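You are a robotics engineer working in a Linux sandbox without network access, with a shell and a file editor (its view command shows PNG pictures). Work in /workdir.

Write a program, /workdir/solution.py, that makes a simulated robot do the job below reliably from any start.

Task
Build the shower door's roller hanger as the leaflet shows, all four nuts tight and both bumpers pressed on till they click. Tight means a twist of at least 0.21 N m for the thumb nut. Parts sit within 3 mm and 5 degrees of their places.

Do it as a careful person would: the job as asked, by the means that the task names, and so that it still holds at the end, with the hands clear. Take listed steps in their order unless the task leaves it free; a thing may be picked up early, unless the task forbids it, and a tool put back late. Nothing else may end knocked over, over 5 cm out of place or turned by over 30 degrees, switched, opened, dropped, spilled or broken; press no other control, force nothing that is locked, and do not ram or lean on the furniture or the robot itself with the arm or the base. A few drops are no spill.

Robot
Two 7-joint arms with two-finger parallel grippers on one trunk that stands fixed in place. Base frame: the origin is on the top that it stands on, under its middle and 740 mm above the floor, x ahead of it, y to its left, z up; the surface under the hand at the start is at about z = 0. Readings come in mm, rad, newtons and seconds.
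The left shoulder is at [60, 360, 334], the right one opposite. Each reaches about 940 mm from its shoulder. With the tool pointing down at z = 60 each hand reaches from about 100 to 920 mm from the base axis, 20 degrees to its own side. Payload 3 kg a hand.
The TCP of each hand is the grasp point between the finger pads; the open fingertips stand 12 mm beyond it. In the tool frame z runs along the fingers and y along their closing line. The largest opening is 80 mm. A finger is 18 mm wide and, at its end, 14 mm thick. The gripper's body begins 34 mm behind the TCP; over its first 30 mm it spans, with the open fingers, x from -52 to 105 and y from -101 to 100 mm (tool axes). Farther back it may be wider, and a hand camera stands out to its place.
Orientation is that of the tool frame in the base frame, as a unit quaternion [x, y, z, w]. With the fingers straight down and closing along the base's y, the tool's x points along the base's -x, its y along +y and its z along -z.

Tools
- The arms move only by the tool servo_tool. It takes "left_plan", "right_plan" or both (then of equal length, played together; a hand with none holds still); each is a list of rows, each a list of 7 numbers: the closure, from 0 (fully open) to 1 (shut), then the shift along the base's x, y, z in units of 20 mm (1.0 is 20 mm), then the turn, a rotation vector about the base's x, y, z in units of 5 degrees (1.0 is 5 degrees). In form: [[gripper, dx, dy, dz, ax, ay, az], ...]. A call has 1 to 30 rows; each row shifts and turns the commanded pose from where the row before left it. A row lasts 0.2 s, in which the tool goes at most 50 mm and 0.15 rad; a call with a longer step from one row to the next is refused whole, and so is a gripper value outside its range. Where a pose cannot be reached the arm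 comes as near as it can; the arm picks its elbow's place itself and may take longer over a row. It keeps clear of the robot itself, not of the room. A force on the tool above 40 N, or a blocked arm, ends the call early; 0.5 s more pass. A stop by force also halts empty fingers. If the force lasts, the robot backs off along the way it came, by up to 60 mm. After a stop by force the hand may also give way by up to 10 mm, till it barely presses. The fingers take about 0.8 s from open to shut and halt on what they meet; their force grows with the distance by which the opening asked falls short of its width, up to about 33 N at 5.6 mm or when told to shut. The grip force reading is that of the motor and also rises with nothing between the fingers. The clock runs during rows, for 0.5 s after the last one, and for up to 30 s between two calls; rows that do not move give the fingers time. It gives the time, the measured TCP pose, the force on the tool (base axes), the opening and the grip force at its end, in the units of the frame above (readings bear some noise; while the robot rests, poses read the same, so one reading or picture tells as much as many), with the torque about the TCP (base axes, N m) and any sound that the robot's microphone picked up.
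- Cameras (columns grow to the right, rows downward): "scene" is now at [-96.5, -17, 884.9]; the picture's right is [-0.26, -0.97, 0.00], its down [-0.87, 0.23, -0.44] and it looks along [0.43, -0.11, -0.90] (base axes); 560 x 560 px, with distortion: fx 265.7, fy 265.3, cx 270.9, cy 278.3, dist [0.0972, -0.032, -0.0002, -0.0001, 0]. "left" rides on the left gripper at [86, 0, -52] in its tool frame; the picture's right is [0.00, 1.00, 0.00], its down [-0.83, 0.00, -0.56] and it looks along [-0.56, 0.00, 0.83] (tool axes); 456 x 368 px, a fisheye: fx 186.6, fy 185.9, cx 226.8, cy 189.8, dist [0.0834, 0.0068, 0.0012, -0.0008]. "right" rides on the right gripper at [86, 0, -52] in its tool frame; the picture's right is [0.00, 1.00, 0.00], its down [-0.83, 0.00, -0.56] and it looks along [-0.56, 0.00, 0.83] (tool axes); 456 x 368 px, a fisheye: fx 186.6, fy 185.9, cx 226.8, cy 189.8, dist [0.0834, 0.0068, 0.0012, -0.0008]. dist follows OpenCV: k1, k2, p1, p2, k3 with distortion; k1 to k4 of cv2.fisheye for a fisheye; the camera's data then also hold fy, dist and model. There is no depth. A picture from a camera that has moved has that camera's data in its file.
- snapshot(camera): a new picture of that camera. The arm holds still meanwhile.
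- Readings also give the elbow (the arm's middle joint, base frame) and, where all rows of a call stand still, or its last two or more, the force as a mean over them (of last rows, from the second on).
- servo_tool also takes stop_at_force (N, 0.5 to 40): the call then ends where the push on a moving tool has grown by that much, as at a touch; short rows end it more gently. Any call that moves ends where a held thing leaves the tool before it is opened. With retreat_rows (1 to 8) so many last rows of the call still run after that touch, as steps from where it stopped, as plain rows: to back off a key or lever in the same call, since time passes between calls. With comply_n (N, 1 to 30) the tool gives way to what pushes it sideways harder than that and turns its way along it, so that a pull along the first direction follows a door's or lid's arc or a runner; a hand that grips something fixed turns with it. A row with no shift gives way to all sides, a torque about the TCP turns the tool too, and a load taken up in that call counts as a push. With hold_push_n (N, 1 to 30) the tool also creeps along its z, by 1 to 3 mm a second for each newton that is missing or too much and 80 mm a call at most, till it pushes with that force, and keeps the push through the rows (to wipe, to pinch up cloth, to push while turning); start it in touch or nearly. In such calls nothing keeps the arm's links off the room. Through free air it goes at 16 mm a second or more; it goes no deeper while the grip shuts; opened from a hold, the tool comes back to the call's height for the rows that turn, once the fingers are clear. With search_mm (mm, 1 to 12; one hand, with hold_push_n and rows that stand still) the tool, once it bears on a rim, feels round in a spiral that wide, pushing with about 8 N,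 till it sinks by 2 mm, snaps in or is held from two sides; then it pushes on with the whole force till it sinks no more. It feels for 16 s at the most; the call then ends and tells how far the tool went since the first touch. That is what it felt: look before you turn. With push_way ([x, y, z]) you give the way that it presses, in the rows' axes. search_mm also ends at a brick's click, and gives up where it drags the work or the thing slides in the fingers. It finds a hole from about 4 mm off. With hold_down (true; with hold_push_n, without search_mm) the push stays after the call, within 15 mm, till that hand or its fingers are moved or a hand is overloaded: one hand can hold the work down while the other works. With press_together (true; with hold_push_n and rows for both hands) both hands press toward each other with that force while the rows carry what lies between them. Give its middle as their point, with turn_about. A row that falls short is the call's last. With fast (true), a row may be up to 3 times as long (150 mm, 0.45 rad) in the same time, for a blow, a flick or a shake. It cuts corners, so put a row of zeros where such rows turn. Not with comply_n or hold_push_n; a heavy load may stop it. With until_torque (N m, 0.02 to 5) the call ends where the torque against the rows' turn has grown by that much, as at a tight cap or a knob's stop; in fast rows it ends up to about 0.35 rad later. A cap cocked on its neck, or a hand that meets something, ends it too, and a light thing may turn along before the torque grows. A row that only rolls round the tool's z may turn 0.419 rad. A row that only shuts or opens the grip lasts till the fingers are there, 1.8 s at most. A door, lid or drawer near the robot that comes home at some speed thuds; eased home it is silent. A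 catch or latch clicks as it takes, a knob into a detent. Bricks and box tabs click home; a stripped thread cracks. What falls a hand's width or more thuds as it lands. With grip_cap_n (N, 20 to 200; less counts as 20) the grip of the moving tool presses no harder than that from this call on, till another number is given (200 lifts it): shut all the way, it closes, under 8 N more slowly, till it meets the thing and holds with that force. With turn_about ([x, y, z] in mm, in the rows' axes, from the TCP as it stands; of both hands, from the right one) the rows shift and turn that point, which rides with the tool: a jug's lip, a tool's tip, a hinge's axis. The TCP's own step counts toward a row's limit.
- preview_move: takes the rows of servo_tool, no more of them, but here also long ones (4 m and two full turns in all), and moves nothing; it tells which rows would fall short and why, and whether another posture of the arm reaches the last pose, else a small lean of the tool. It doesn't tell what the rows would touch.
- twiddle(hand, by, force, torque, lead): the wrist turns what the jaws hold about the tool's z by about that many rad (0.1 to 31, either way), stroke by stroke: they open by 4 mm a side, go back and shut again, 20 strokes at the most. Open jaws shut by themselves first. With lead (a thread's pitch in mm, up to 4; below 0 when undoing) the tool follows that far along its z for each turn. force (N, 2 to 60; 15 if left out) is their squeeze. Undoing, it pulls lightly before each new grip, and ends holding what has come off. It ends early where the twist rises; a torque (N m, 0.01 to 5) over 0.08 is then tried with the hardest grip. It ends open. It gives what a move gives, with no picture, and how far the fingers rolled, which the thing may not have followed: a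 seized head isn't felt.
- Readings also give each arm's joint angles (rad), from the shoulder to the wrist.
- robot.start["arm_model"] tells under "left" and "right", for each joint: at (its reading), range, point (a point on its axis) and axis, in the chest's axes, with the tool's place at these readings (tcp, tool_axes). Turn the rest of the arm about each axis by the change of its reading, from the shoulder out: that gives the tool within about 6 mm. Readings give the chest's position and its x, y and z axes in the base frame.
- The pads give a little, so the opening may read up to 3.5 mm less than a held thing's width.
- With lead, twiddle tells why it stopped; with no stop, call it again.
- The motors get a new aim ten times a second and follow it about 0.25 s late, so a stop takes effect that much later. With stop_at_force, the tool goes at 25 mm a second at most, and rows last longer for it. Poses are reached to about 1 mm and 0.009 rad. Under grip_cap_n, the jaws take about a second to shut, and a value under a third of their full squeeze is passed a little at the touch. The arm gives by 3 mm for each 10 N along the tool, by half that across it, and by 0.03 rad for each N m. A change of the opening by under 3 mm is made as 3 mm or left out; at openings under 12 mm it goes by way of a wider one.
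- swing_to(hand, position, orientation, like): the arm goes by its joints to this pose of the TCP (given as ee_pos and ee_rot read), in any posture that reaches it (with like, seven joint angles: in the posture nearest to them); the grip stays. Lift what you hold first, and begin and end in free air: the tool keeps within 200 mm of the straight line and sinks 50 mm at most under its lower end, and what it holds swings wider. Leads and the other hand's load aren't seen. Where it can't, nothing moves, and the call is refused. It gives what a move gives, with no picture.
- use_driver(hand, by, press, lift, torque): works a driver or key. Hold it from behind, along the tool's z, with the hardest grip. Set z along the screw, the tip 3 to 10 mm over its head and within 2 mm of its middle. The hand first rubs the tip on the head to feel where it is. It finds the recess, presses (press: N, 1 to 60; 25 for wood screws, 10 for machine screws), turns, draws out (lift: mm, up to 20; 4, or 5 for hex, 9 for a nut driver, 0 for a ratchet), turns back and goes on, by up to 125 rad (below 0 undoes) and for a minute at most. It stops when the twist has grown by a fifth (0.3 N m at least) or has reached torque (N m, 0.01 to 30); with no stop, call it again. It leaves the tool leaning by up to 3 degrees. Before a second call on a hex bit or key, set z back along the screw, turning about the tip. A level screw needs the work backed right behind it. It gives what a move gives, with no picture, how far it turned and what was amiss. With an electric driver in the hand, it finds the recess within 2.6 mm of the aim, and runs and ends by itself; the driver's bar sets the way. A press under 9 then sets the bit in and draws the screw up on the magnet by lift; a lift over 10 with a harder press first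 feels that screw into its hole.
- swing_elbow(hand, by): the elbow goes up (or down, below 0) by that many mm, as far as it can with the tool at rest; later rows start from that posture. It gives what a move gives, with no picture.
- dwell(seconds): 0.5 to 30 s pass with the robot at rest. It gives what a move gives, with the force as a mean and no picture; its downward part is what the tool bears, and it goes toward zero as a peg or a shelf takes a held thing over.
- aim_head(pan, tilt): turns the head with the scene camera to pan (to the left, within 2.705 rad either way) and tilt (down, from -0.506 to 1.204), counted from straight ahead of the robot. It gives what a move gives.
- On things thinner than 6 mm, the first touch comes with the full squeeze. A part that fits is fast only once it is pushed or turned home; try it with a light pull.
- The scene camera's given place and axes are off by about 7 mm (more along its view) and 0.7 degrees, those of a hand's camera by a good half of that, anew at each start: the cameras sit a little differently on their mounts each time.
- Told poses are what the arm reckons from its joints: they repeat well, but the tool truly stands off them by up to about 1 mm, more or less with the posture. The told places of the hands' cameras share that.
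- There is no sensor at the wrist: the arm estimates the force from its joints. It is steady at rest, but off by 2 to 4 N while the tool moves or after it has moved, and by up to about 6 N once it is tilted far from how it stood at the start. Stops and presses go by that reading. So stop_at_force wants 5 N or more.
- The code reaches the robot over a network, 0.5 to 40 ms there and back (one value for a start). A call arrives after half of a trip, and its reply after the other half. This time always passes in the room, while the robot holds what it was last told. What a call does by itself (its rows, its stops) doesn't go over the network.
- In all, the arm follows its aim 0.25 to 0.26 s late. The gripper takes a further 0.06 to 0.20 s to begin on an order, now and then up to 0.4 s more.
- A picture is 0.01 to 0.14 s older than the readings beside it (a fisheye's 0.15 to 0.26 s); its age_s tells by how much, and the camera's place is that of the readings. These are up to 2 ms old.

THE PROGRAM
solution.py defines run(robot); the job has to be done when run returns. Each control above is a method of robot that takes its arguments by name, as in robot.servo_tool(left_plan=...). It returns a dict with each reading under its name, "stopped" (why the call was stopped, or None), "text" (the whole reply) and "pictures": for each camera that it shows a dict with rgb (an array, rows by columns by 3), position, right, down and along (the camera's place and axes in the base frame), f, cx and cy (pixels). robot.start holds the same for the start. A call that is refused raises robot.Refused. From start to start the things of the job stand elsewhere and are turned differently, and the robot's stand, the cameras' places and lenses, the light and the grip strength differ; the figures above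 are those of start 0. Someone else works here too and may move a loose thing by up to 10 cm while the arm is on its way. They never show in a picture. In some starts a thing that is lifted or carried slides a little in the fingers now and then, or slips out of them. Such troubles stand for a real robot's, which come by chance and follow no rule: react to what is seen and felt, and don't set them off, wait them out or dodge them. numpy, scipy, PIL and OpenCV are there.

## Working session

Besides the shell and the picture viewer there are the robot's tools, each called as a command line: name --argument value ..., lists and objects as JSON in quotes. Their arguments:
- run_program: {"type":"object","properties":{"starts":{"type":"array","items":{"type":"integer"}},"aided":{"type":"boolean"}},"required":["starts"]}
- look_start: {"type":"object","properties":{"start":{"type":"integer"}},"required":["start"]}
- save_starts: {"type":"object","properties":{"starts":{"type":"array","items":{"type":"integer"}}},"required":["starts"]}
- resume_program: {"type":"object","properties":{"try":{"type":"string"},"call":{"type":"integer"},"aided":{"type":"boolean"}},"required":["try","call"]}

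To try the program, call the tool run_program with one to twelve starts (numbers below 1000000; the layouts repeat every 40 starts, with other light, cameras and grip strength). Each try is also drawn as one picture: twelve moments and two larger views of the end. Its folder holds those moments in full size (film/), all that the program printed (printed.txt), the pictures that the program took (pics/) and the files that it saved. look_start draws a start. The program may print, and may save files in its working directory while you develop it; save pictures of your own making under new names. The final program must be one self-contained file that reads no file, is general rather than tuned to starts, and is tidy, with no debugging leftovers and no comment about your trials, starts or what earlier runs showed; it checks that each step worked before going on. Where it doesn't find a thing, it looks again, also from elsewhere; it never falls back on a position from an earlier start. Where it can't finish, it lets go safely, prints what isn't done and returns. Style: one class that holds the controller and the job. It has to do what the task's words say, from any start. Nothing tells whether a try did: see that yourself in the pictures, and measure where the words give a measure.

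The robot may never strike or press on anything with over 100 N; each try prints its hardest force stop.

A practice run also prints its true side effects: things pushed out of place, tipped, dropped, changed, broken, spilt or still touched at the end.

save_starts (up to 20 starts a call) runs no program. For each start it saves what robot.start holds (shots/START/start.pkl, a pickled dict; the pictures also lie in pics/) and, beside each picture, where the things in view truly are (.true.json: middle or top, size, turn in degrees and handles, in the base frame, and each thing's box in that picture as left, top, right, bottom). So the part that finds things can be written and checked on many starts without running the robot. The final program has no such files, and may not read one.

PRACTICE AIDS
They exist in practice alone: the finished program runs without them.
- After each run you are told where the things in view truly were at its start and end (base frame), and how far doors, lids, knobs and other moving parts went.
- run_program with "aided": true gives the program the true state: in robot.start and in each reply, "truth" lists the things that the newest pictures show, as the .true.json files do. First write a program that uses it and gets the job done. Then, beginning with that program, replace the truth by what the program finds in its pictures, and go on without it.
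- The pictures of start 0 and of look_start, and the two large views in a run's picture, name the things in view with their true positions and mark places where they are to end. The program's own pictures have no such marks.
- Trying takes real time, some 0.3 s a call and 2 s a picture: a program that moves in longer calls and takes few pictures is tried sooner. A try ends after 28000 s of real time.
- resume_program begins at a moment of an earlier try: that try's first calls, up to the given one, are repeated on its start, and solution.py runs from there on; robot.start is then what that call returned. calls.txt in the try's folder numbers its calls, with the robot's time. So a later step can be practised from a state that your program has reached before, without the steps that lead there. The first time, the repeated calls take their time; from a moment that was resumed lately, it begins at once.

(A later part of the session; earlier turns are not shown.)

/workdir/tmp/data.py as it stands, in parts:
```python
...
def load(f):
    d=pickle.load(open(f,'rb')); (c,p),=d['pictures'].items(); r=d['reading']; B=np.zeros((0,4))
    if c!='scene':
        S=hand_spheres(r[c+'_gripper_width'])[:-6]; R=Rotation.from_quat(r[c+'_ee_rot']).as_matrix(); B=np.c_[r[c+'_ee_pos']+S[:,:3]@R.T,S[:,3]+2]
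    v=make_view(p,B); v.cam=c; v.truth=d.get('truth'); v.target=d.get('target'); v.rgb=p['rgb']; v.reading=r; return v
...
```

run_program --starts '[1,3,4,5,7,12,19,22,26,28,14,29]' --aided true

```text
start 1: the program ran to its end; ended at 994 s after 675 calls; force stops 2, the hardest at 40 N; side effects: none; picture: runs/020_start1/film.png
truly, at the start (base frame, mm): gasket strip middle [277.0, -218.0, 14.0], turned -86.0 degrees; clamp bar middle [347.0, -212.0, 15.0], turned -86.0 degrees; axle bush middle [381.0, 536.0, 10.0], turned 113.0 degrees; door roller middle [197.0, 212.0, 8.0], turned 1.0 degrees; thick washer middle [406.0, 398.0, 21.0], turned -74.0 degrees; pane sleeve middle [307.0, 261.0, 5.0], turned 124.0 degrees; axle bush middle [279.0, 410.0, 10.0], turned 114.0 degrees; door roller middle [513.0, 346.0, 8.0], turned -92.0 degrees; thick washer middle [423.0, 341.0, 21.0], turned -74.0 degrees; pane sleeve middle [478.0, 279.0, 5.0], turned -61.0 degrees; thumb nut middle [446.0, 122.0, 6.0], turned 148.0 degrees; thumb nut middle [191.0, -217.0, 6.0], turned 135.0 degrees; end bumper middle [196.0, -114.0, 9.0], turned -146.0 degrees; thumb nut middle [197.0, 24.0, 6.0], turned 92.0 degrees; thumb nut middle [484.0, 17.0, 6.0], turned -157.0 degrees; end bumper middle [68.0, -87.0, 9.0], turned -79.0 degrees
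truly, at the end (base frame, mm): gasket strip middle [356.0, 185.0, 10.0], turned -110.0 degrees; clamp bar middle [357.0, 185.0, 25.0], turned 71.0 degrees; door roller middle [326.0, 271.0, 19.0], turned 118.0 degrees; door roller middle [276.0, 140.0, 19.0], turned 44.0 degrees; thumb nut middle [277.0, 139.0, 39.0], turned -56.0 degrees; thumb nut middle [191.0, -217.0, 6.0], turned 135.0 degrees; end bumper middle [196.0, -114.0, 9.0], turned -146.0 degrees; thumb nut middle [341.0, 142.0, 34.0], turned -77.0 degrees; thumb nut middle [325.0, 271.0, 39.0], turned -2.0 degrees; end bumper middle [68.0, -87.0, 9.0], turned -79.0 degrees
Trouble: the left nut (clamp studs) does not tighten.
Trouble: the hanger plate is not to be seen.
Trouble: the hanger plate is not to be seen.
Trouble: the hanger plate is not to be seen.
Trouble: the hanger plate is not to be seen.
Trouble: the hanger plate is not to be seen.
Trouble: the hanger plate is not to be seen.
Trouble: the hanger plate is not to be seen.
Trouble: the hanger plate is not to be seen.
Trouble: the hanger plate is not to be seen.
Giving up: a step failed again and again. Not done: left nut (clamp studs), right nut (clamp studs), left bumper, right bumper.
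t 993.7 calls 675 previews 89 looks 94 cpu 69

start 3: the program ran to its end; ended at 1401 s after 887 calls; force stops 1, the hardest at 40 N; side effects: none; picture: runs/020_start3/film.png
truly, at the start (base frame, mm): gasket strip middle [344.0, -148.0, 14.0], turned -118.0 degrees; clamp bar middle [406.0, -181.0, 15.0], turned -118.0 degrees; axle bush middle [383.0, 274.0, 10.0], turned 143.0 degrees; door roller middle [75.0, 85.0, 8.0], turned 134.0 degrees; thick washer middle [264.0, 388.0, 21.0], turned -58.0 degrees; pane sleeve middle [413.0, 498.0, 5.0], turned -76.0 degrees; axle bush middle [170.0, 136.0, 10.0], turned -73.0 degrees; door roller middle [317.0, 573.0, 8.0], turned 54.0 degrees; thick washer middle [295.0, 337.0, 21.0], turned -58.0 degrees; pane sleeve middle [202.0, 248.0, 5.0], turned 145.0 degrees; thumb nut middle [254.0, -90.0, 6.0], turned -7.0 degrees; thumb nut middle [156.0, 29.0, 6.0], turned -71.0 degrees; end bumper middle [449.0, -77.0, 9.0], turned -94.0 degrees; thumb nut middle [261.0, -242.0, 6.0], turned 71.0 degrees; thumb nut middle [396.0, 50.0, 6.0], turned -119.0 degrees; end bumper middle [120.0, -68.0, 9.0], turned -96.0 degrees
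truly, at the end (base frame, mm): gasket strip middle [251.0, 102.0, 10.0], turned -92.0 degrees; clamp bar middle [251.0, 101.0, 25.0], turned -92.0 degrees; door roller middle [308.0, 30.0, 19.0], turned 103.0 degrees; thick washer middle [307.0, 30.0, 30.0], turned -31.0 degrees; door roller middle [311.0, 169.0, 19.0], turned -22.0 degrees; thick washer middle [312.0, 169.0, 30.0], turned -1.0 degrees; thumb nut middle [307.0, 30.0, 39.0], turned -26.0 degrees; thumb nut middle [251.0, 146.0, 34.0], turned -81.0 degrees; end bumper middle [248.0, -2.0, 19.0], turned 123.0 degrees; thumb nut middle [249.0, 56.0, 34.0], turned 49.0 degrees; thumb nut middle [311.0, 170.0, 39.0], turned -109.0 degrees; end bumper middle [253.0, 204.0, 19.0], turned 147.0 degrees
Trouble: the gasket slipped out of the fingers.
Trouble: the gasket is not where it was seen.
The roller hanger is built.
t 1401.0 calls 887 previews 92 looks 100 cpu 90

start 4: the program ran to its end; ended at 676 s after 419 calls; force stops 0; side effects: none; picture: runs/020_start4/film.png
truly, at the start (base frame, mm): gasket strip middle [337.0, -242.0, 14.0], turned -80.0 degrees; clamp bar middle [406.0, -230.0, 15.0], turned -80.0 degrees; door roller middle [225.0, 243.0, 8.0], turned 54.0 degrees; thick washer middle [351.0, 372.0, 21.0], turned -125.0 degrees; pane sleeve middle [363.0, 438.0, 5.0], turned -137.0 degrees; axle bush middle [403.0, 114.0, 10.0], turned 95.0 degrees; door roller middle [14.0, 144.0, 8.0], turned 116.0 degrees; thick washer middle [317.0, 323.0, 21.0], turned -125.0 degrees; pane sleeve middle [289.0, 432.0, 5.0], turned -30.0 degrees; thumb nut middle [194.0, -116.0, 6.0], turned 81.0 degrees; thumb nut middle [106.0, -73.0, 6.0], turned 153.0 degrees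; end bumper middle [325.0, -101.0, 9.0], turned -76.0 degrees; thumb nut middle [164.0, 78.0, 6.0], turned -84.0 degrees; thumb nut middle [493.0, -203.0, 6.0], turned 1.0 degrees; end bumper middle [160.0, 19.0, 9.0], turned -49.0 degrees; leaflet middle [582.0, 95.0, 133.0], turned -92.0 degrees
truly, at the end (base frame, mm): gasket strip middle [336.0, -241.0, 14.0], turned -80.0 degrees; clamp bar middle [406.0, -230.0, 15.0], turned -80.0 degrees; door roller middle [307.0, 119.0, 19.0], turned 115.0 degrees; pane sleeve middle [363.0, 438.0, 5.0], turned -137.0 degrees; door roller middle [307.0, -20.0, 19.0], turned -125.0 degrees; pane sleeve middle [289.0, 432.0, 5.0], turned -30.0 degrees; thumb nut middle [306.0, -20.0, 39.0], turned 3.0 degrees; thumb nut middle [106.0, -73.0, 6.0], turned 153.0 degrees; end bumper middle [325.0, -101.0, 9.0], turned -76.0 degrees; thumb nut middle [164.0, 78.0, 6.0], turned -84.0 degrees; thumb nut middle [308.0, 120.0, 39.0], turned 54.0 degrees; end bumper middle [160.0, 19.0, 9.0], turned -49.0 degrees
Trouble: there is no free spot for the gasket.
Trouble: there is no free spot for the gasket.
Trouble: there is no free spot for the gasket.
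Trouble: there is no free spot for the gasket.
Trouble: there is no free spot for the gasket.
Trouble: there is no free spot for the gasket.
Trouble: there is no free spot for the gasket.
Trouble: there is no free spot for the gasket.
Trouble: there is no free spot for the gasket.
Trouble: there is no free spot for the gasket.
Giving up: a step failed again and again. Not done: gasket (clamp studs), left sleeve (clamp studs), right sleeve (clamp studs), clamp bar (clamp studs), left nut (clamp studs), right nut (clamp studs), left bumper, right bumper.
t 675.5 calls 419 previews 65 looks 48 cpu 41

start 5: the program ran to its end; ended at 1239 s after 847 calls; force stops 1, the hardest at 40 N; side effects: none; picture: runs/020_start5/film.png
truly, at the start (base frame, mm): gasket strip middle [361.0, -254.0, 14.0], turned -70.0 degrees; clamp bar middle [427.0, -230.0, 15.0], turned -70.0 degrees; axle bush middle [184.0, -172.0, 10.0], turned 124.0 degrees; door roller middle [490.0, -44.0, 8.0], turned -15.0 degrees; thick washer middle [421.0, 256.0, 21.0], turned -74.0 degrees; pane sleeve middle [197.0, 99.0, 5.0], turned -56.0 degrees; axle bush middle [463.0, 142.0, 10.0], turned 91.0 degrees; door roller middle [365.0, 399.0, 8.0], turned 23.0 degrees; thick washer middle [437.0, 198.0, 21.0], turned -74.0 degrees; pane sleeve middle [453.0, 50.0, 5.0], turned -143.0 degrees; thumb nut middle [157.0, -286.0, 6.0], turned -55.0 degrees; thumb nut middle [200.0, -7.0, 6.0], turned -80.0 degrees; end bumper middle [503.0, -108.0, 9.0], turned -130.0 degrees; thumb nut middle [264.0, -341.0, 6.0], turned -47.0 degrees; thumb nut middle [145.0, -221.0, 6.0], turned -85.0 degrees; end bumper middle [372.0, -356.0, 9.0], turned 124.0 degrees
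truly, at the end (base frame, mm): gasket strip middle [298.0, 7.0, 10.0], turned -93.0 degrees; clamp bar middle [298.0, 7.0, 25.0], turned -92.0 degrees; door roller middle [359.0, 76.0, 19.0], turned -32.0 degrees; thick washer middle [354.0, -65.0, 30.0], turned -32.0 degrees; door roller middle [353.0, -65.0, 19.0], turned 39.0 degrees; thick washer middle [360.0, 75.0, 30.0], turned -77.0 degrees; thumb nut middle [296.0, -37.0, 34.0], turned -149.0 degrees; thumb nut middle [360.0, 75.0, 39.0], turned -142.0 degrees; end bumper middle [293.0, -95.0, 19.0], turned 2.0 degrees; thumb nut middle [353.0, -65.0, 39.0], turned 176.0 degrees; thumb nut middle [300.0, 53.0, 34.0], turned -75.0 degrees; end bumper middle [302.0, 110.0, 19.0], turned -20.0 degrees
Trouble: the nut slipped out of the fingers.
The roller hanger is built.
t 1238.9 calls 847 previews 136 looks 81 cpu 72

start 7: the program ran to its end; ended at 1399 s after 919 calls; force stops 0; side effects: none; picture: runs/020_start7/film.png
truly, at the start (base frame, mm): gasket strip middle [301.0, -252.0, 14.0], turned -116.0 degrees; clamp bar middle [364.0, -282.0, 15.0], turned -116.0 degrees; axle bush middle [383.0, 231.0, 10.0], turned 94.0 degrees; door roller middle [208.0, 240.0, 8.0], turned 73.0 degrees; thick washer middle [477.0, 292.0, 21.0], turned -66.0 degrees; pane sleeve middle [168.0, 115.0, 5.0], turned 43.0 degrees; axle bush middle [469.0, 382.0, 10.0], turned 58.0 degrees; door roller middle [447.0, 95.0, 8.0], turned 35.0 degrees; thick washer middle [502.0, 237.0, 21.0], turned -66.0 degrees; pane sleeve middle [421.0, 311.0, 5.0], turned 32.0 degrees; thumb nut middle [451.0, 6.0, 6.0], turned 77.0 degrees; thumb nut middle [510.0, -155.0, 6.0], turned 120.0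 degrees; end bumper middle [194.0, -190.0, 9.0], turned -177.0 degrees; thumb nut middle [140.0, -227.0, 6.0], turned 163.0 degrees; thumb nut middle [522.0, -63.0, 6.0], turned -81.0 degrees; end bumper middle [83.0, -213.0, 9.0], turned -42.0 degrees
truly, at the end (base frame, mm): gasket strip middle [296.0, 52.0, 10.0], turned -93.0 degrees; clamp bar middle [295.0, 52.0, 25.0], turned -93.0 degrees; door roller middle [351.0, -21.0, 19.0], turned 55.0 degrees; thick washer middle [351.0, -21.0, 30.0], turned -54.0 degrees; door roller middle [358.0, 118.0, 19.0], turned 33.0 degrees; thick washer middle [359.0, 118.0, 30.0], turned -61.0 degrees; thumb nut middle [359.0, 118.0, 39.0], turned 43.0 degrees; thumb nut middle [351.0, -22.0, 39.0], turned -169.0 degrees; end bumper middle [302.0, 155.0, 19.0], turned 92.0 degrees; thumb nut middle [293.0, 7.0, 34.0], turned 93.0 degrees; thumb nut middle [299.0, 97.0, 34.0], turned -79.0 degrees; end bumper middle [290.0, -51.0, 19.0], turned 180.0 degrees
Trouble: the bush slipped out of the fingers.
Trouble: the nut slipped out of the fingers.
Trouble: the right bumper does not go on.
The roller hanger is built.
t 1399.2 calls 919 previews 84 looks 92 cpu 69

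start 12: the program ran to its end; ended at 1454 s after 888 calls; force stops 0; side effects: none; picture: runs/020_start12/film.png
truly, at the start (base frame, mm): gasket strip middle [343.0, -189.0, 14.0], turned -68.0 degrees; clamp bar middle [408.0, -163.0, 15.0], turned -68.0 degrees; axle bush middle [446.0, 283.0, 10.0], turned 19.0 degrees; door roller middle [161.0, -81.0, 8.0], turned 72.0 degrees; thick washer middle [336.0, 316.0, 21.0], turned -64.0 degrees; pane sleeve middle [253.0, 400.0, 5.0], turned -134.0 degrees; axle bush middle [485.0, 454.0, 10.0], turned -152.0 degrees; door roller middle [441.0, 374.0, 8.0], turned 46.0 degrees; thick washer middle [362.0, 262.0, 21.0], turned -64.0 degrees; pane sleeve middle [228.0, 280.0, 5.0], turned 152.0 degrees; thumb nut middle [259.0, -366.0, 6.0], turned 125.0 degrees; thumb nut middle [93.0, 2.0, 6.0], turned -66.0 degrees; end bumper middle [260.0, -260.0, 9.0], turned 47.0 degrees; thumb nut middle [42.0, -250.0, 6.0], turned -129.0 degrees; thumb nut middle [432.0, -302.0, 6.0], turned -43.0 degrees; end bumper middle [247.0, -106.0, 9.0], turned -86.0 degrees
truly, at the end (base frame, mm): gasket strip middle [246.0, 50.0, 10.0], turned 90.0 degrees; clamp bar middle [246.0, 50.0, 25.0], turned -91.0 degrees; door roller middle [305.0, -19.0, 19.0], turned 118.0 degrees; thick washer middle [305.0, -20.0, 30.0], turned -5.0 degrees; door roller middle [305.0, 121.0, 19.0], turned 17.0 degrees; thick washer middle [306.0, 120.0, 30.0], turned -110.0 degrees; thumb nut middle [305.0, -20.0, 39.0], turned 75.0 degrees; thumb nut middle [246.0, 6.0, 34.0], turned 13.0 degrees; end bumper middle [247.0, 154.0, 19.0], turned 83.0 degrees; thumb nut middle [246.0, 96.0, 34.0], turned 168.0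 degrees; thumb nut middle [306.0, 120.0, 39.0], turned 52.0 degrees; end bumper middle [245.0, -52.0, 19.0], turned -117.0 degrees
Trouble: the clamp bar (clamp studs) is not seen in its seat.
Trouble: the fingers did not close on the clamp bar.
The roller hanger is built.
t 1453.8 calls 888 previews 96 looks 103 cpu 95

start 19: the program ran to its end; ended at 1413 s after 1061 calls; force stops 0; side effects: none; picture: runs/020_start19/film.png
truly, at the start (base frame, mm): gasket strip middle [299.0, -358.0, 14.0], turned -111.0 degrees; clamp bar middle [364.0, -384.0, 15.0], turned -111.0 degrees; axle bush middle [162.0, 290.0, 10.0], turned 178.0 degrees; door roller middle [120.0, 86.0, 8.0], turned 28.0 degrees; thick washer middle [463.0, 146.0, 21.0], turned -83.0 degrees; pane sleeve middle [495.0, 206.0, 5.0], turned 114.0 degrees; axle bush middle [462.0, 15.0, 10.0], turned 41.0 degrees; door roller middle [360.0, 374.0, 8.0], turned 161.0 degrees; thick washer middle [470.0, 86.0, 21.0], turned -83.0 degrees; pane sleeve middle [298.0, 357.0, 5.0], turned 44.0 degrees; thumb nut middle [296.0, 130.0, 6.0], turned -35.0 degrees; thumb nut middle [140.0, -202.0, 6.0], turned -93.0 degrees; end bumper middle [156.0, -135.0, 9.0], turned -101.0 degrees; thumb nut middle [226.0, -279.0, 6.0], turned -2.0 degrees; thumb nut middle [465.0, -72.0, 6.0], turned 12.0 degrees; end bumper middle [234.0, -165.0, 9.0], turned -80.0 degrees
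truly, at the end (base frame, mm): gasket strip middle [295.0, -48.0, 10.0], turned -92.0 degrees; clamp bar middle [297.0, -48.0, 25.0], turned -92.0 degrees; door roller middle [353.0, -120.0, 19.0], turned 56.0 degrees; thick washer middle [352.0, -120.0, 30.0], turned -56.0 degrees; door roller middle [357.0, 19.0, 19.0], turned 129.0 degrees; thick washer middle [357.0, 20.0, 30.0], turned -117.0 degrees; thumb nut middle [352.0, -120.0, 39.0], turned -39.0 degrees; thumb nut middle [294.0, -93.0, 34.0], turned 103.0 degrees; end bumper middle [292.0, -151.0, 19.0], turned -109.0 degrees; thumb nut middle [298.0, -3.0, 34.0], turned -40.0 degrees; thumb nut middle [358.0, 20.0, 39.0], turned -41.0 degrees; end bumper middle [300.0, 55.0, 19.0], turned 165.0 degrees
Trouble: it found no way there; nothing moved.
Trouble: the fingers do not get down round the bush.
The roller hanger is built.
t 1413.2 calls 1061 previews 222 looks 109 cpu 96

start 22: the program ran to its end; ended at 1754 s after 1021 calls; force stops 1, the hardest at 40 N; side effects: none; picture: runs/020_start22/film.png
truly, at the start (base frame, mm): gasket strip middle [98.0, -182.0, 14.0], turned -130.0 degrees; clamp bar middle [152.0, -227.0, 15.0], turned -130.0 degrees; axle bush middle [612.0, 268.0, 10.0], turned 26.0 degrees; door roller middle [505.0, 149.0, 8.0], turned -68.0 degrees; thick washer middle [438.0, 52.0, 21.0], turned -127.0 degrees; pane sleeve middle [454.0, 331.0, 5.0], turned 65.0 degrees; axle bush middle [182.0, 165.0, 10.0], turned -111.0 degrees; door roller middle [323.0, 138.0, 8.0], turned 118.0 degrees; thick washer middle [402.0, 4.0, 21.0], turned -127.0 degrees; pane sleeve middle [271.0, 365.0, 5.0], turned 144.0 degrees; thumb nut middle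 [6.0, -188.0, 6.0], turned -13.0 degrees; thumb nut middle [-12.0, -95.0, 6.0], turned -12.0 degrees; end bumper middle [29.0, -141.0, 9.0], turned 83.0 degrees; thumb nut middle [288.0, -76.0, 6.0], turned -129.0 degrees; thumb nut middle [-112.0, 60.0, 6.0], turned -105.0 degrees; end bumper middle [11.0, 142.0, 9.0], turned -126.0 degrees
truly, at the end (base frame, mm): gasket strip middle [180.0, 37.0, 10.0], turned -139.0 degrees; clamp bar middle [180.0, 37.0, 25.0], turned 41.0 degrees; door roller middle [271.0, 40.0, 19.0], turned -71.0 degrees; door roller middle [167.0, -53.0, 19.0], turned 159.0 degrees; thick washer middle [166.0, -53.0, 30.0], turned -143.0 degrees; thumb nut middle [146.0, 8.0, 34.0], turned -26.0 degrees; thumb nut middle [214.0, 67.0, 34.0], turned -25.0 degrees; end bumper middle [-323.0, -42.0, 11.0], turned -139.0 degrees; thumb nut middle [271.0, 39.0, 39.0], turned -150.0 degrees; thumb nut middle [166.0, -53.0, 39.0], turned 83.0 degrees; end bumper middle [257.0, 105.0, 19.0], turned -90.0 degrees
Trouble: it found no way there; nothing moved.
Trouble: it found no way there; nothing moved.
Trouble: the clamp bar has tipped between the fingers.
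Trouble: the right arm was stopped on its way.
Trouble: the right arm was stopped on its way.
Trouble: the right arm was stopped on its way.
Trouble: there is no free spot for the nut.
CAP at right bumper
t 1754.0 calls 1022 previews 132 looks 103 cpu 240

start 26: the program ran to its end; ended at 113 s after 118 calls; force stops 0; side effects: none; picture: runs/020_start26/film.png
truly, at the start (base frame, mm): gasket strip middle [401.0, -556.0, 14.0], turned -80.0 degrees; clamp bar middle [470.0, -544.0, 15.0], turned -80.0 degrees; axle bush middle [365.0, 43.0, 10.0], turned -20.0 degrees; door roller middle [184.0, 18.0, 8.0], turned 48.0 degrees; thick washer middle [352.0, -22.0, 21.0], turned -56.0 degrees; pane sleeve middle [89.0, -231.0, 5.0], turned 63.0 degrees; axle bush middle [424.0, 54.0, 10.0], turned 152.0 degrees; door roller middle [561.0, 28.0, 8.0], turned 99.0 degrees; thick washer middle [386.0, -71.0, 21.0], turned -56.0 degrees; pane sleeve middle [254.0, -14.0, 5.0], turned 45.0 degrees; thumb nut middle [461.0, -229.0, 6.0], turned 125.0 degrees; end bumper middle [342.0, -401.0, 9.0], turned 10.0 degrees; thumb nut middle [176.0, -294.0, 6.0], turned 165.0 degrees; thumb nut middle [284.0, -550.0, 6.0], turned -98.0 degrees; end bumper middle [198.0, -544.0, 9.0], turned 18.0 degrees; plate rest middle [436.0, -550.0, 6.0], turned -80.0 degrees
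truly, at the end (base frame, mm): gasket strip middle [401.0, -556.0, 14.0], turned -80.0 degrees; clamp bar middle [470.0, -544.0, 15.0], turned -80.0 degrees; axle bush middle [365.0, 43.0, 10.0], turned -20.0 degrees; door roller middle [184.0, 18.0, 8.0], turned 48.0 degrees; thick washer middle [352.0, -22.0, 21.0], turned -56.0 degrees; pane sleeve middle [89.0, -231.0, 5.0], turned 63.0 degrees; axle bush middle [424.0, 54.0, 10.0], turned 152.0 degrees; door roller middle [561.0, 28.0, 8.0], turned 99.0 degrees; thick washer middle [386.0, -71.0, 21.0], turned -56.0 degrees; pane sleeve middle [254.0, -14.0, 5.0], turned 45.0 degrees; thumb nut middle [461.0, -229.0, 6.0], turned 125.0 degrees; end bumper middle [342.0, -401.0, 9.0], turned 10.0 degrees; thumb nut middle [176.0, -294.0, 6.0], turned 165.0 degrees; thumb nut middle [284.0, -550.0, 6.0], turned -98.0 degrees; end bumper middle [198.0, -544.0, 9.0], turned 18.0 degrees
Trouble: the right hand's camera does not make out the plate.
Trouble: the right hand's camera does not make out the plate.
Trouble: the right hand's camera does not make out the plate.
Trouble: the right hand's camera does not make out the plate.
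Trouble: the right hand's camera does not make out the plate.
Trouble: the right hand's camera does not make out the plate.
Trouble: the right hand's camera does not make out the plate.
Trouble: the right hand's camera does not make out the plate.
Trouble: the right hand's camera does not make out the plate.
Trouble: the right hand's camera does not make out the plate.
Giving up: a step failed again and again. Not done: left bush (axle stud), right bush (axle stud), left roller (axle stud), right roller (axle stud), left washer (axle stud), right washer (axle stud), left nut (axle stud), right nut (axle stud), gasket (clamp studs), left sleeve (clamp studs), right sleeve (clamp studs), clamp bar (clamp studs), left nut (clamp studs), right nut (clamp studs), left bumper, right bumper.
t 113.0 calls 118 previews 30 looks 27 cpu 9

start 28: the program ran to its end; ended at 1223 s after 819 calls; force stops 0; side effects: none; picture: runs/020_start28/film.png
truly, at the start (base frame, mm): gasket strip middle [339.0, -271.0, 14.0], turned -80.0 degrees; clamp bar middle [408.0, -259.0, 15.0], turned -80.0 degrees; axle bush middle [500.0, 242.0, 10.0], turned 112.0 degrees; door roller middle [96.0, 213.0, 8.0], turned -101.0 degrees; thick washer middle [366.0, 223.0, 21.0], turned -122.0 degrees; pane sleeve middle [136.0, 123.0, 5.0], turned -27.0 degrees; axle bush middle [459.0, 297.0, 10.0], turned -96.0 degrees; door roller middle [283.0, 418.0, 8.0], turned -180.0 degrees; thick washer middle [335.0, 172.0, 21.0], turned -122.0 degrees; pane sleeve middle [444.0, 74.0, 5.0], turned 33.0 degrees; thumb nut middle [375.0, 85.0, 6.0], turned 122.0 degrees; thumb nut middle [482.0, -181.0, 6.0], turned -164.0 degrees; end bumper middle [448.0, -127.0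, 9.0], turned 64.0 degrees; thumb nut middle [162.0, -84.0, 6.0], turned -4.0 degrees; thumb nut middle [489.0, -278.0, 6.0], turned 71.0 degrees; end bumper middle [100.0, -248.0, 9.0], turned 136.0 degrees
truly, at the end (base frame, mm): gasket strip middle [247.0, 0.0, 10.0], turned -91.0 degrees; clamp bar middle [248.0, 1.0, 25.0], turned -91.0 degrees; door roller middle [306.0, -71.0, 19.0], turned -102.0 degrees; thick washer middle [308.0, 70.0, 30.0], turned -63.0 degrees; door roller middle [308.0, 70.0, 19.0], turned -15.0 degrees; thick washer middle [307.0, -70.0, 30.0], turned -153.0 degrees; thumb nut middle [308.0, 70.0, 39.0], turned 103.0 degrees; thumb nut middle [249.0, 46.0, 34.0], turned 143.0 degrees; end bumper middle [249.0, 104.0, 19.0], turned -67.0 degrees; thumb nut middle [248.0, -44.0, 34.0], turned -44.0 degrees; thumb nut middle [306.0, -70.0, 39.0], turned 54.0 degrees; end bumper middle [247.0, -102.0, 19.0], turned 108.0 degrees
The roller hanger is built.
t 1223.2 calls 819 previews 84 looks 94 cpu 71

start 14: the program ran to its end; ended at 1299 s after 838 calls; force stops 0; side effects: none; picture: runs/020_start14/film.png
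truly, at the start (base frame, mm): gasket strip middle [409.0, -186.0, 14.0], turned -90.0 degrees; clamp bar middle [479.0, -186.0, 15.0], turned -90.0 degrees; axle bush middle [437.0, 238.0, 10.0], turned 92.0 degrees; door roller middle [185.0, 137.0, 8.0], turned -107.0 degrees; thick washer middle [354.0, 285.0, 21.0], turned -79.0 degrees; pane sleeve middle [529.0, 370.0, 5.0], turned 98.0 degrees; axle bush middle [195.0, 207.0, 10.0], turned -42.0 degrees; door roller middle [316.0, 458.0, 8.0], turned -32.0 degrees; thick washer middle [365.0, 226.0, 21.0], turned -79.0 degrees; pane sleeve middle [271.0, 285.0, 5.0], turned 34.0 degrees; thumb nut middle [588.0, -259.0, 6.0], turned -85.0 degrees; thumb nut middle [450.0, -1.0, 6.0], turned 46.0 degrees; end bumper middle [359.0, -167.0, 9.0], turned 92.0 degrees; thumb nut middle [132.0, 14.0, 6.0], turned 137.0 degrees; thumb nut middle [227.0, -4.0, 6.0], turned -116.0 degrees; end bumper middle [119.0, -81.0, 9.0], turned -15.0 degrees
truly, at the end (base frame, mm): gasket strip middle [297.0, 48.0, 10.0], turned -94.0 degrees; clamp bar middle [297.0, 48.0, 25.0], turned -94.0 degrees; door roller middle [360.0, 113.0, 19.0], turned -36.0 degrees; door roller middle [352.0, -26.0, 19.0], turned -95.0 degrees; thumb nut middle [294.0, 2.0, 34.0], turned -69.0 degrees; thumb nut middle [361.0, 113.0, 39.0], turned -8.0 degrees; end bumper middle [290.0, -56.0, 19.0], turned -9.0 degrees; thumb nut middle [300.0, 92.0, 34.0], turned 93.0 degrees; thumb nut middle [351.0, -26.0, 39.0], turned -95.0 degrees; end bumper middle [304.0, 150.0, 19.0], turned 42.0 degrees
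Trouble: the bush slipped out of the fingers.
Trouble: the bush slipped out of the fingers.
The roller hanger is built.
t 1298.9 calls 838 previews 89 looks 99 cpu 67

start 29: the program ran to its end; ended at 1143 s after 773 calls; force stops 0; side effects: none; picture: runs/020_start29/film.png
truly, at the start (base frame, mm): gasket strip middle [384.0, -318.0, 14.0], turned -93.0 degrees; clamp bar middle [454.0, -322.0, 15.0], turned -93.0 degrees; axle bush middle [159.0, 103.0, 10.0], turned -91.0 degrees; door roller middle [609.0, 289.0, 8.0], turned -3.0 degrees; thick washer middle [466.0, 160.0, 21.0], turned -123.0 degrees; pane sleeve middle [255.0, 281.0, 5.0], turned 132.0 degrees; axle bush middle [312.0, 309.0, 10.0], turned 106.0 degrees; door roller middle [255.0, 132.0, 8.0], turned -5.0 degrees; thick washer middle [434.0, 109.0, 21.0], turned -123.0 degrees; pane sleeve middle [526.0, 81.0, 5.0], turned 171.0 degrees; thumb nut middle [470.0, -65.0, 6.0], turned 101.0 degrees; thumb nut middle [560.0, -319.0, 6.0], turned 59.0 degrees; end bumper middle [420.0, -73.0, 9.0], turned 115.0 degrees; thumb nut middle [316.0, -309.0, 6.0], turned 26.0 degrees; thumb nut middle [178.0, -306.0, 6.0], turned 168.0 degrees; end bumper middle [309.0, -218.0, 9.0], turned 25.0 degrees
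truly, at the end (base frame, mm): gasket strip middle [299.0, -49.0, 10.0], turned -91.0 degrees; clamp bar middle [299.0, -49.0, 25.0], turned -91.0 degrees; door roller middle [356.0, -120.0, 19.0], turned -64.0 degrees; thick washer middle [359.0, 20.0, 30.0], turned -154.0 degrees; door roller middle [359.0, 20.0, 19.0], turned -35.0 degrees; thick washer middle [355.0, -121.0, 30.0], turned 162.0 degrees; thumb nut middle [359.0, 20.0, 39.0], turned 94.0 degrees; thumb nut middle [299.0, -4.0, 34.0], turned -15.0 degrees; end bumper middle [296.0, -152.0, 19.0], turned -46.0 degrees; thumb nut middle [356.0, -120.0, 39.0], turned -24.0 degrees; thumb nut middle [297.0, -94.0, 34.0], turned 95.0 degrees; end bumper middle [301.0, 54.0, 19.0], turned 91.0 degrees
Trouble: the left bumper does not go on.
The roller hanger is built.
t 1142.6 calls 773 previews 70 looks 80 cpu 54
```

```bash
cd /workdir && cp -r src tmp/src_020; R=runs/020_start1; grep -n "left nut (clamp" $R/log.txt | head -3; awk '/===== left nut \(clamp/{f=1} f' $R/log.txt | head -60 | cut -c1-260; echo; grep -n "STOPPED" $R/log.txt | grep -v twiddle | cut -c1-330
```

```text
150:715 #473 ===== left nut (clamp studs)
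156:733 #490 lower left nut (clamp studs) 0.0 0.0 7.47 11
166:808 #522 MISHAP the left nut (clamp studs) does not tighten
715 #473 ===== left nut (clamp studs)
718 #477   v57 map [235. -45. 109.] gas0 cla0 rol0 was0 bus0 sle0 nut2 bum2 cpu 0.3
718 #477 seize right nut [196.69  25.46   6.  ] axis [0. 0. 1.] score 0.63 yaw/lean [120.   0.]
725 #483   width 27.1 [-0.17  0.    7.  ]
730 #488   v58 face_seat in hand: truth-belief (tool) [0.24 0.17 0.6 ] tilt 0
730 #488 hold 0.58 0.58
733 #490 lower left nut (clamp studs) 0.0 0.0 7.47 11
735 #491 stroke 3.6 3.58 41.55 [-0.05 -0.78  6.47] [-0.4, -3.3, 0.9]
744 #495 stroke 5.33 8.91 41.55 [-1.55  0.02  6.47] [-2.4, -4.2, 0.1]
753 #499 stroke 5.33 14.26 41.55 [-1.55  0.02  4.07] [-0.6, -5.1, -0.5]
762 #503 stroke 5.35 19.61 41.55 [-1.05  1.42  3.47] [-4.9, -3.8, -0.6]
771 #507 stroke 5.37 24.98 41.55 [0.05 0.32 2.57] [-4.2, -1.6, 0.8]
781 #511 stroke 5.4 30.38 41.55 [-0.85  0.62  2.07] [-4.7, -3.9, 4.8]
791 #515 stroke 5.4 35.77 41.55 [-0.75  0.72  1.17] [-8.0, -1.7, 3.7]
804 #519 stroke 5.37 41.1 41.55 [ 3.75 -1.08 -1.23] [0.1, -0.1, 0.1]
805 #521 STOPPED servo_tool stopped in row 5 (right hand): the force on the tool passed its limit at 40 N (the readings are from t 807.0 [60.1, 839.3, 299.1] [-2.5, 0.5, -2.2] [8.9, 390.8, 655.0] [299.0, 150.2, 42.1] [-2.1, -0.8, -0.6] [38.0, -99.2, 529.0]
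808 #522 MISHAP the left nut (clamp studs) does not tighten
811 #525 ===== left nut (clamp studs)
824 #541 MISHAP the hanger plate is not to be seen
826 #542 ===== left nut (clamp studs)
846 #558 MISHAP the hanger plate is not to be seen
846 #558 ===== left nut (clamp studs)
869 #574 MISHAP the hanger plate is not to be seen
869 #574 ===== left nut (clamp studs)
885 #590 MISHAP the hanger plate is not to be seen
885 #590 ===== left nut (clamp studs)
900 #606 MISHAP the hanger plate is not to be seen
900 #606 ===== left nut (clamp studs)
922 #623 MISHAP the hanger plate is not to be seen
922 #623 ===== left nut (clamp studs)
937 #639 MISHAP the hanger plate is not to be seen
937 #639 ===== left nut (clamp studs)
961 #655 MISHAP the hanger plate is not to be seen
961 #655 ===== left nut (clamp studs)
979 #671 MISHAP the hanger plate is not to be seen
988 #675 swing right

84:436 #293 STOPPED servo_tool stopped in row 12 (left hand): the force on the tool passed its limit at 40 N (the readings are from t 438.5 [356.9, 172.7, 45.8] [-3.9, -0.5, -1.0] [223.1, 358.9, 617.0] [59.8, -839.6, 299.3] [-0.9, 1.0, -0.9] [38.0, -390.9, 657.9]
165:805 #521 STOPPED servo_tool stopped in row 5 (right hand): the force on the tool passed its limit at 40 N (the readings are from t 807.0 [60.1, 839.3, 299.1] [-2.5, 0.5, -2.2] [8.9, 390.8, 655.0] [299.0, 150.2, 42.1] [-2.1, -0.8, -0.6] [38.0, -99.2, 529.0]
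```

```bash
cd /workdir && R=runs/020_start4; awk '/===== gasket/{f=1} f' $R/log.txt | head -14 | cut -c1-260; echo; R=runs/020_start26; head -30 $R/log.txt | cut -c1-260; ls $R | head -40 | tr '\n' ' '
```

```text
640 #398 ===== gasket (clamp studs)
640 #398   hands ['right'] 0.0
646 #402   v48 map [ 319. -161.  119.] gas1 cla1 rol0 was0 bus0 sle2 nut2 bum2 cpu 0.49
646 #402 seize left gasket [ 337.1  -241.58   14.  ] axis [0. 0. 1.] score 0.72 yaw/lean [-79.94   0.  ]
653 #408   width 30.8 [0.33 0.   9.6 ]
654 #409 set_down
654 #409 MISHAP there is no free spot for the gasket
656 #410 ===== gasket (clamp studs)
656 #410   hands ['right'] 0.0
656 #410 set_down
656 #410 MISHAP there is no free spot for the gasket
657 #411 ===== gasket (clamp studs)
657 #411   hands ['right'] 0.0
657 #411 set_down

19 #16 cal left [-0.19 -1.44 -6.67 -0.3  -0.01 -0.4  -0.06] [ 328.86 -251.      0.     -0.01]
25 #20   v4 map [322.  82. 267.] gas0 cla0 rol2 was2 bus2 sle1 nut1 bum0 cpu 0.91
30 #24   v5 map [ 77.  81. 266.] gas0 cla0 rol2 was2 bus2 sle2 nut1 bum0 cpu 0.92
36 #28   v6 map [558.  84. 266.] gas0 cla0 rol2 was2 bus2 sle2 nut1 bum0 cpu 0.93
42 #32   v7 map [397. 402. 267.] gas0 cla0 rol2 was2 bus2 sle2 nut1 bum0 cpu 1.22
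calls.txt film film.png log.txt pics printed.txt solution.py v001_calibrate.pkl v002_calibrate.pkl v003_calibrate.pkl v004_look_from.pkl v005_look_from.pkl v006_look_from.pkl v007_look_from.pkl v008_calibrate.pkl v009_calibrate.pkl v010_calibrate.pkl v011_calibrate.pkl v012_calibrate.pkl v013_calibrate.pkl v014_calibrate.pkl v015_calibrate.pkl v016_calibrate.pkl v017_calibrate.pkl v018_calibrate.pkl v019_calibrate.pkl v020_calibrate.pkl v021_calibrate.pkl v022_calibrate.pkl v023_calibrate.pkl v024_calibrate.pkl v025_calibrate.pkl v026_calibrate.pkl v027_calibrate.pkl 
```

```bash
cd /workdir && R=runs/020_start1; sed -n 70,100p $R/log.txt | cut -c1-200; sed -n '514,524p' $R/calls.txt | cut -c1-420; cat tmp/moved.py; grep -h "twiddle" runs/020_start*/log.txt | grep -v STOPPED | cut -d' ' -f3- | cut -c1-150 | sed 's/[0-9.]* N m/X/g' | sort | uniq -c | sort -rn | head
```

```text
365 #253 on stud right washer (axle stud) 0.5 [0.8 0.  0. ] 0.8
365 #253 ===== left nut (axle stud)
369 #257   v36 map [422. 207. 117.] gas1 cla1 rol0 was0 bus0 sle2 nut4 bum2 cpu 0.4
369 #257 seize left nut [446.53 120.41   6.  ] axis [0. 0. 1.] score 0.52 yaw/lean [-75.   0.]
374 #261   width 26.5 [-0.   0.   7.9]
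379 #266   v37 face_seat in hand: truth-belief (tool) [ 1.33  0.89 -0.  ] tilt 0
379 #266 hold 0.41 0.42
382 #268 lower left nut (axle stud) 0.0 0.0 7.31 11
384 #269 stroke 2.8 2.8 40.76 [-0.53  1.17  7.01] [-5.8, 5.0, 0.9]
393 #273 stroke 5.4 8.2 40.76 [ 0.27 -2.33  5.71] [-0.3, -3.8, -1.6]
402 #277 stroke 5.4 13.62 40.76 [-0.23  2.77  3.51] [-2.7, 5.2, -1.0]
411 #281 stroke 5.41 19.03 40.76 [-1.03 -3.23  4.31] [-3.5, -4.8, -2.4]
420 #285 stroke 5.41 24.44 40.76 [2.17 3.17 2.01] [-0.4, 5.1, -0.7]
430 #289 stroke 5.41 29.85 40.76 [-2.53 -4.23  1.51] [-5.8, -7.6, -1.5]
436 #293 STOPPED servo_tool stopped in row 12 (left hand): the force on the tool passed its limit at 40 N (the readings are from t 438.5 [356.9, 172.7, 45.8] [-3.9, -0.5, -1.0] [223.1, 358.9, 617.0] [
438 #293 stroke 5.4 33.91 40.76 [ 1.07  3.27 -0.99] [-3.9, -0.5, -1.0]
447 #297 stroke 5.4 39.31 40.76 [-0.83 -1.33 -0.59] [-3.9, -3.8, -0.7]
452 #301 stroke 2 41.31 40.76 [1.27 1.37 0.31] [1.8, 1.8, -2.1]
454 #304 STOPPED twiddle the twist at the wrist rose to the torque asked for t 467.3
467 #304 twiddle the twist at the wrist rose to the torque asked for 0.02 2
470 #307 on stud left nut (axle stud) 0.52 [0.8 0.  2. ] 1.0
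470 #307 ===== right nut (axle stud)
476 #311   v39 map [407.  58. 118.] gas1 cla1 rol0 was0 bus0 sle2 nut3 bum2 cpu 0.43
476 #311 seize left nut [484.71  16.39   6.  ] axis [0. 0. 1.] score 0.62 yaw/lean [-30.   0.]
483 #317   width 26.9 [0.25 0.   8.4 ]
488 #322   v40 face_seat in hand: truth-belief (tool) [ 0.29  0.47 -0.3 ] tilt 0
488 #322 hold 0.52 0.52
493 #327 lower right nut (axle stud) 0.0 0.0 7.22 11
496 #328 stroke 4.0 4.01 40.29 [-0.56  0.48  6.52] [-4.9, 1.9, 0.4]
505 #332 stroke 5.41 9.42 40.29 [-0.06 -0.42  5.62] [-7.5, 0.1, 1.8]
514 #336 stroke 5.41 14.84 40.29 [-0.36 -0.12  3.92] [-3.7, -1.3, -1.8]
514 787.2 s servo_tool
515 790.6 s servo_tool
516 791.9 s servo_tool
517 795.3 s servo_tool
518 800.8 s servo_tool
519 804.2 s servo_tool
520 805.3 s servo_tool
521 807.0 s servo_tool
522 808.1 s servo_tool
523 809.0 s servo_tool
524 810.0 s servo_tool
import pickle,glob,sys,numpy as np,json
run=sys.argv[1]; n=int(run.split('start')[-1])
seen={}
for f in sorted(glob.glob(run+'/v*.pkl')):
    d=pickle.load(open(f,'rb'))
    for t in d['truth']:
        L=seen.setdefault(t['name'],[]); c=np.array(t['centre'])
        if not any(np.linalg.norm(c-o)<3 for o in L):
            L.append(c); print(f.split('/')[-1],d['reading']['t'],t['name'],t['centre'],t['yaw'],t['tilt'])
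     23 twiddle the twist at the wrist rose to the torque asked for 0.02 2
      6 twiddle None 0.59 1
      4 twiddle the twist at the wrist rose to the torque asked for 0.31 2
      4 twiddle the twist at the wrist rose to the torque asked for 0.04 2
      3 twiddle the twist at the wrist rose to the torque asked for 0.0 2
      3 twiddle None 0.59 2
      2 twiddle the twist at the wrist rose to the torque asked for 0.33 2
      2 twiddle the twist at the wrist rose to the torque asked for 0.17 2
      1 twiddle the twist at the wrist rose to the torque asked for 0.42 2
      1 twiddle the twist at the wrist rose to the torque asked for 0.26 2
```

View /workdir/runs/020_start1/film.png

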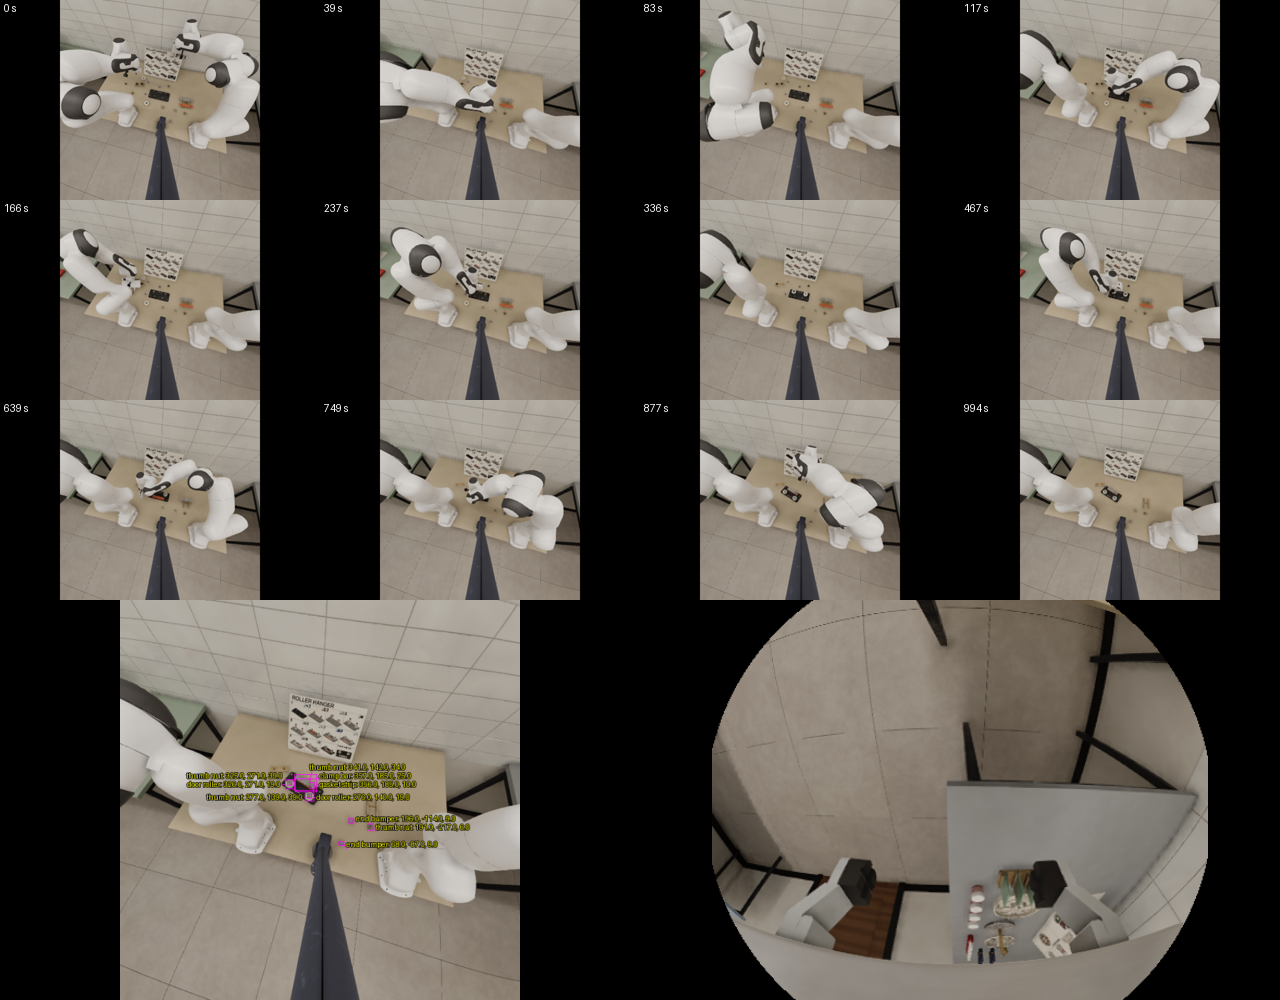

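```bash
cd /workdir && grep -l until_torque runs/*/solution.py | sed 's/_start.*//' | uniq | tr '\n' ' '; echo; f=$(grep -l until_torque runs/*/solution.py | tail -1); echo $f; grep -n -B14 -A18 until_torque $f | sed -n 1,60p | cut -c1-170; ls; cat NOTES* notes* 2>/dev/null | head -50
```

```text
runs/009 runs/011 runs/015 runs/016 runs/019 runs/020 
runs/020_start7/solution.py
1587-    def __init__(s,robot,log): s.r=robot; s.start=robot.start; s.Refused=robot.Refused; s.log=log; s.n=0; s.prev=0; s.last=None; s.t=0
1588-    def __getattr__(s,name):
1589-        def f(**k):
1590-            s.n+=1
1591-            if s.t>CAP: raise TimeoutError('cap')
1592-            try: r=getattr(s.r,name)(**k)
1593-            except s.Refused as e: s.log('REFUSED',name,str(e)[:200]); raise
1594-            s.t=r.get('t',s.t)
1595-            if name=='preview_move':
1596-                s.prev+=1
1597-                if 'fall short' in r['text']: s.log('  preview',list(k)[0][:5],r['text'][:170].replace('\n',' '))
1598-            elif name=='snapshot': s.last=r
1599-            else:
1600-                if name=='swing_to': s.log('swing',k['hand'])
1601:                if r.get('stopped') and not('until_torque' in k or 'stop_at_force' in k and 'as was asked' in r['stopped']): s.log('STOPPED',name,r['stopped'][:100],
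1602-                if 'heard' in r['text']: s.log('SOUND',[l for l in r['text'].split('\n') if 'heard' in l])
1603-            return r
1604-        return f
1605-class Debug(HangerBuilder):
1606-    def __init__(s,robot):
1607-        s.f=open('log.txt','w'); s.k=0; super().__init__(Spy(robot,s.note))
1608-    def note(s,*w):
1609-        print('%.0f #%d'%(s.reading['t'],s.robot.n),*[round(float(x),2) if isinstance(x,(float,np.floating)) else x for x in w],file=s.f,flush=True)
1610-    def look(s,c):
1611-        v=super().look(c); r=s.robot.last; s.k+=1; who=sys._getframe(1).f_code.co_name; v.k=s.k; v.truth=r.get('truth') or []
1612-        flat=lambda t:None if t is None else {k:(x.name if k=='kind' else x) for k,x in vars(t).items()}
1613-        pickle.dump(dict(pictures={c:r['pictures'][c]},truth=v.truth,reading={k:x for k,x in s.reading.items() if k.startswith(c) or k=='t'},err=s.camera_error[c],ta
1614-        if s.held and v.truth:
1615-            C=s.carried(); T=[t for t in v.truth if NAMES.get(t['name'])==C.kind.name]
1616-            if T: t=min(T,key=lambda t:np.linalg.norm(t['centre']-C.place)); s.note('  v%d'%s.k,who,'in hand: truth-belief (tool)',(t['centre']-C.place)@s.axes(c),'t
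1617-        return v
1618-    def update_map(s,v):
1619-        t0=time.process_time(); super().update_map(v)
base.py
cam.py
ex1.py
ex2.py
ex3.py
ex4.py
ex5.py
ex6.py
mk.sh
pics
runs
shots
solution.py
src
start0
tmp
```

```bash
cd /workdir && cat > tmp/nutmove.py <<'EOF'
import pickle,glob,sys,re,numpy as np
np.set_printoptions(suppress=True,linewidth=170,precision=1)
for run in sorted(glob.glob(f'runs/{sys.argv[1]}_start*')):
    fs=sorted(glob.glob(run+'/v*_face_seat.pkl')+glob.glob(run+'/v*_fasten.pkl'))
    last={}
    for f in fs:
        d=pickle.load(open(f,'rb')); last.setdefault(d['done'],[]).append(d['plate'])
    log=open(run+'/log.txt').read()
    out=[]
    for k in (6,7,12,13):
        if k in last and k+1 in last:
            a,b=last[k][-1],last[k+1][0]; out.append('%.1fmm %+.1fdeg'%(np.linalg.norm((b-a)[:2]),np.degrees(b[3]-a[3])))
    tw=re.findall(r'twiddle (None|the twist at the wrist rose to the torque asked for) ([\d.]+) \d',log)
    low=re.findall(r'lower \w+ nut.*? 0.0 0.0 ([\d.]+)',log)
    print(run[9:],out,[('N' if a=='None' else '')+b for a,b in tw],low)
EOF
python3 tmp/nutmove.py 020
```

```text
start1 ['1.6mm -0.9deg', '0.6mm +0.2deg'] ['0.02', '0.02'] ['7.31', '7.22', '7.47']
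start12 ['0.8mm -0.1deg', '1.0mm -0.9deg', '1.2mm +0.3deg', '1.2mm +0.2deg'] ['0.02', '0.02', '0.31', '0.0'] ['7.6', '7.15', '7.14', '7.6']
start14 ['2.3mm -2.0deg', '0.7mm -0.7deg', '1.1mm -0.8deg', '1.7mm -0.2deg'] ['0.04', '0.0', '0.02', '0.26'] ['7.08', '7.44', '7.56', '7.36']
start19 ['0.3mm -0.9deg', '0.9mm -0.9deg', '1.4mm +0.0deg', '0.5mm +0.1deg'] ['0.17', '0.02', 'N0.59', '0.02', '0.33'] ['7.59', '7.2', '6.59', '7.46']
start22 ['1.6mm -0.7deg', '3.7mm -2.4deg', '1.1mm +0.0deg', '0.3mm -0.5deg'] ['0.02', 'N0.59', 'N0.59', '0.02', '0.04', '0.02'] ['6.77', '9.99', '7.44', '7.43']
start26 [] [] []
start28 ['1.3mm -0.1deg', '0.7mm +0.1deg', '1.7mm -0.2deg', '0.4mm -0.3deg'] ['0.02', '0.02', '0.02', '0.02'] ['6.8', '6.88', '9.44', '7.02']
start29 ['0.6mm -0.9deg', '0.9mm +0.3deg', '1.0mm -0.7deg', '0.5mm -0.2deg'] ['0.02', '0.02', '0.02', '0.02'] ['7.61', '7.06', '7.47', '7.18']
start3 ['0.1mm -1.2deg', '1.0mm -0.1deg', '1.1mm -0.4deg', '0.8mm +0.2deg'] ['0.02', '0.04', '0.02', '0.31'] ['7.33', '7.12', '7.36', '6.79']
start4 ['0.6mm -0.7deg'] ['0.0', '0.02'] ['7.15', '7.81']
start5 ['0.5mm -1.4deg', '1.3mm -0.6deg', '2.3mm -0.1deg', '2.2mm -0.4deg'] ['0.31', 'N0.59', 'N0.59', '0.33', 'N0.59', '0.42', '0.04'] ['7.86', '6.83', '6.9', '7.23']
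start7 ['0.4mm -0.8deg', '0.4mm -1.0deg', '0.7mm -0.9deg', '1.1mm -0.4deg'] ['N0.59', '0.31', '0.02', '0.02', 'N0.59', 'N0.59', '0.17'] ['7.63', '7.35', '7.56', '7.05']
```

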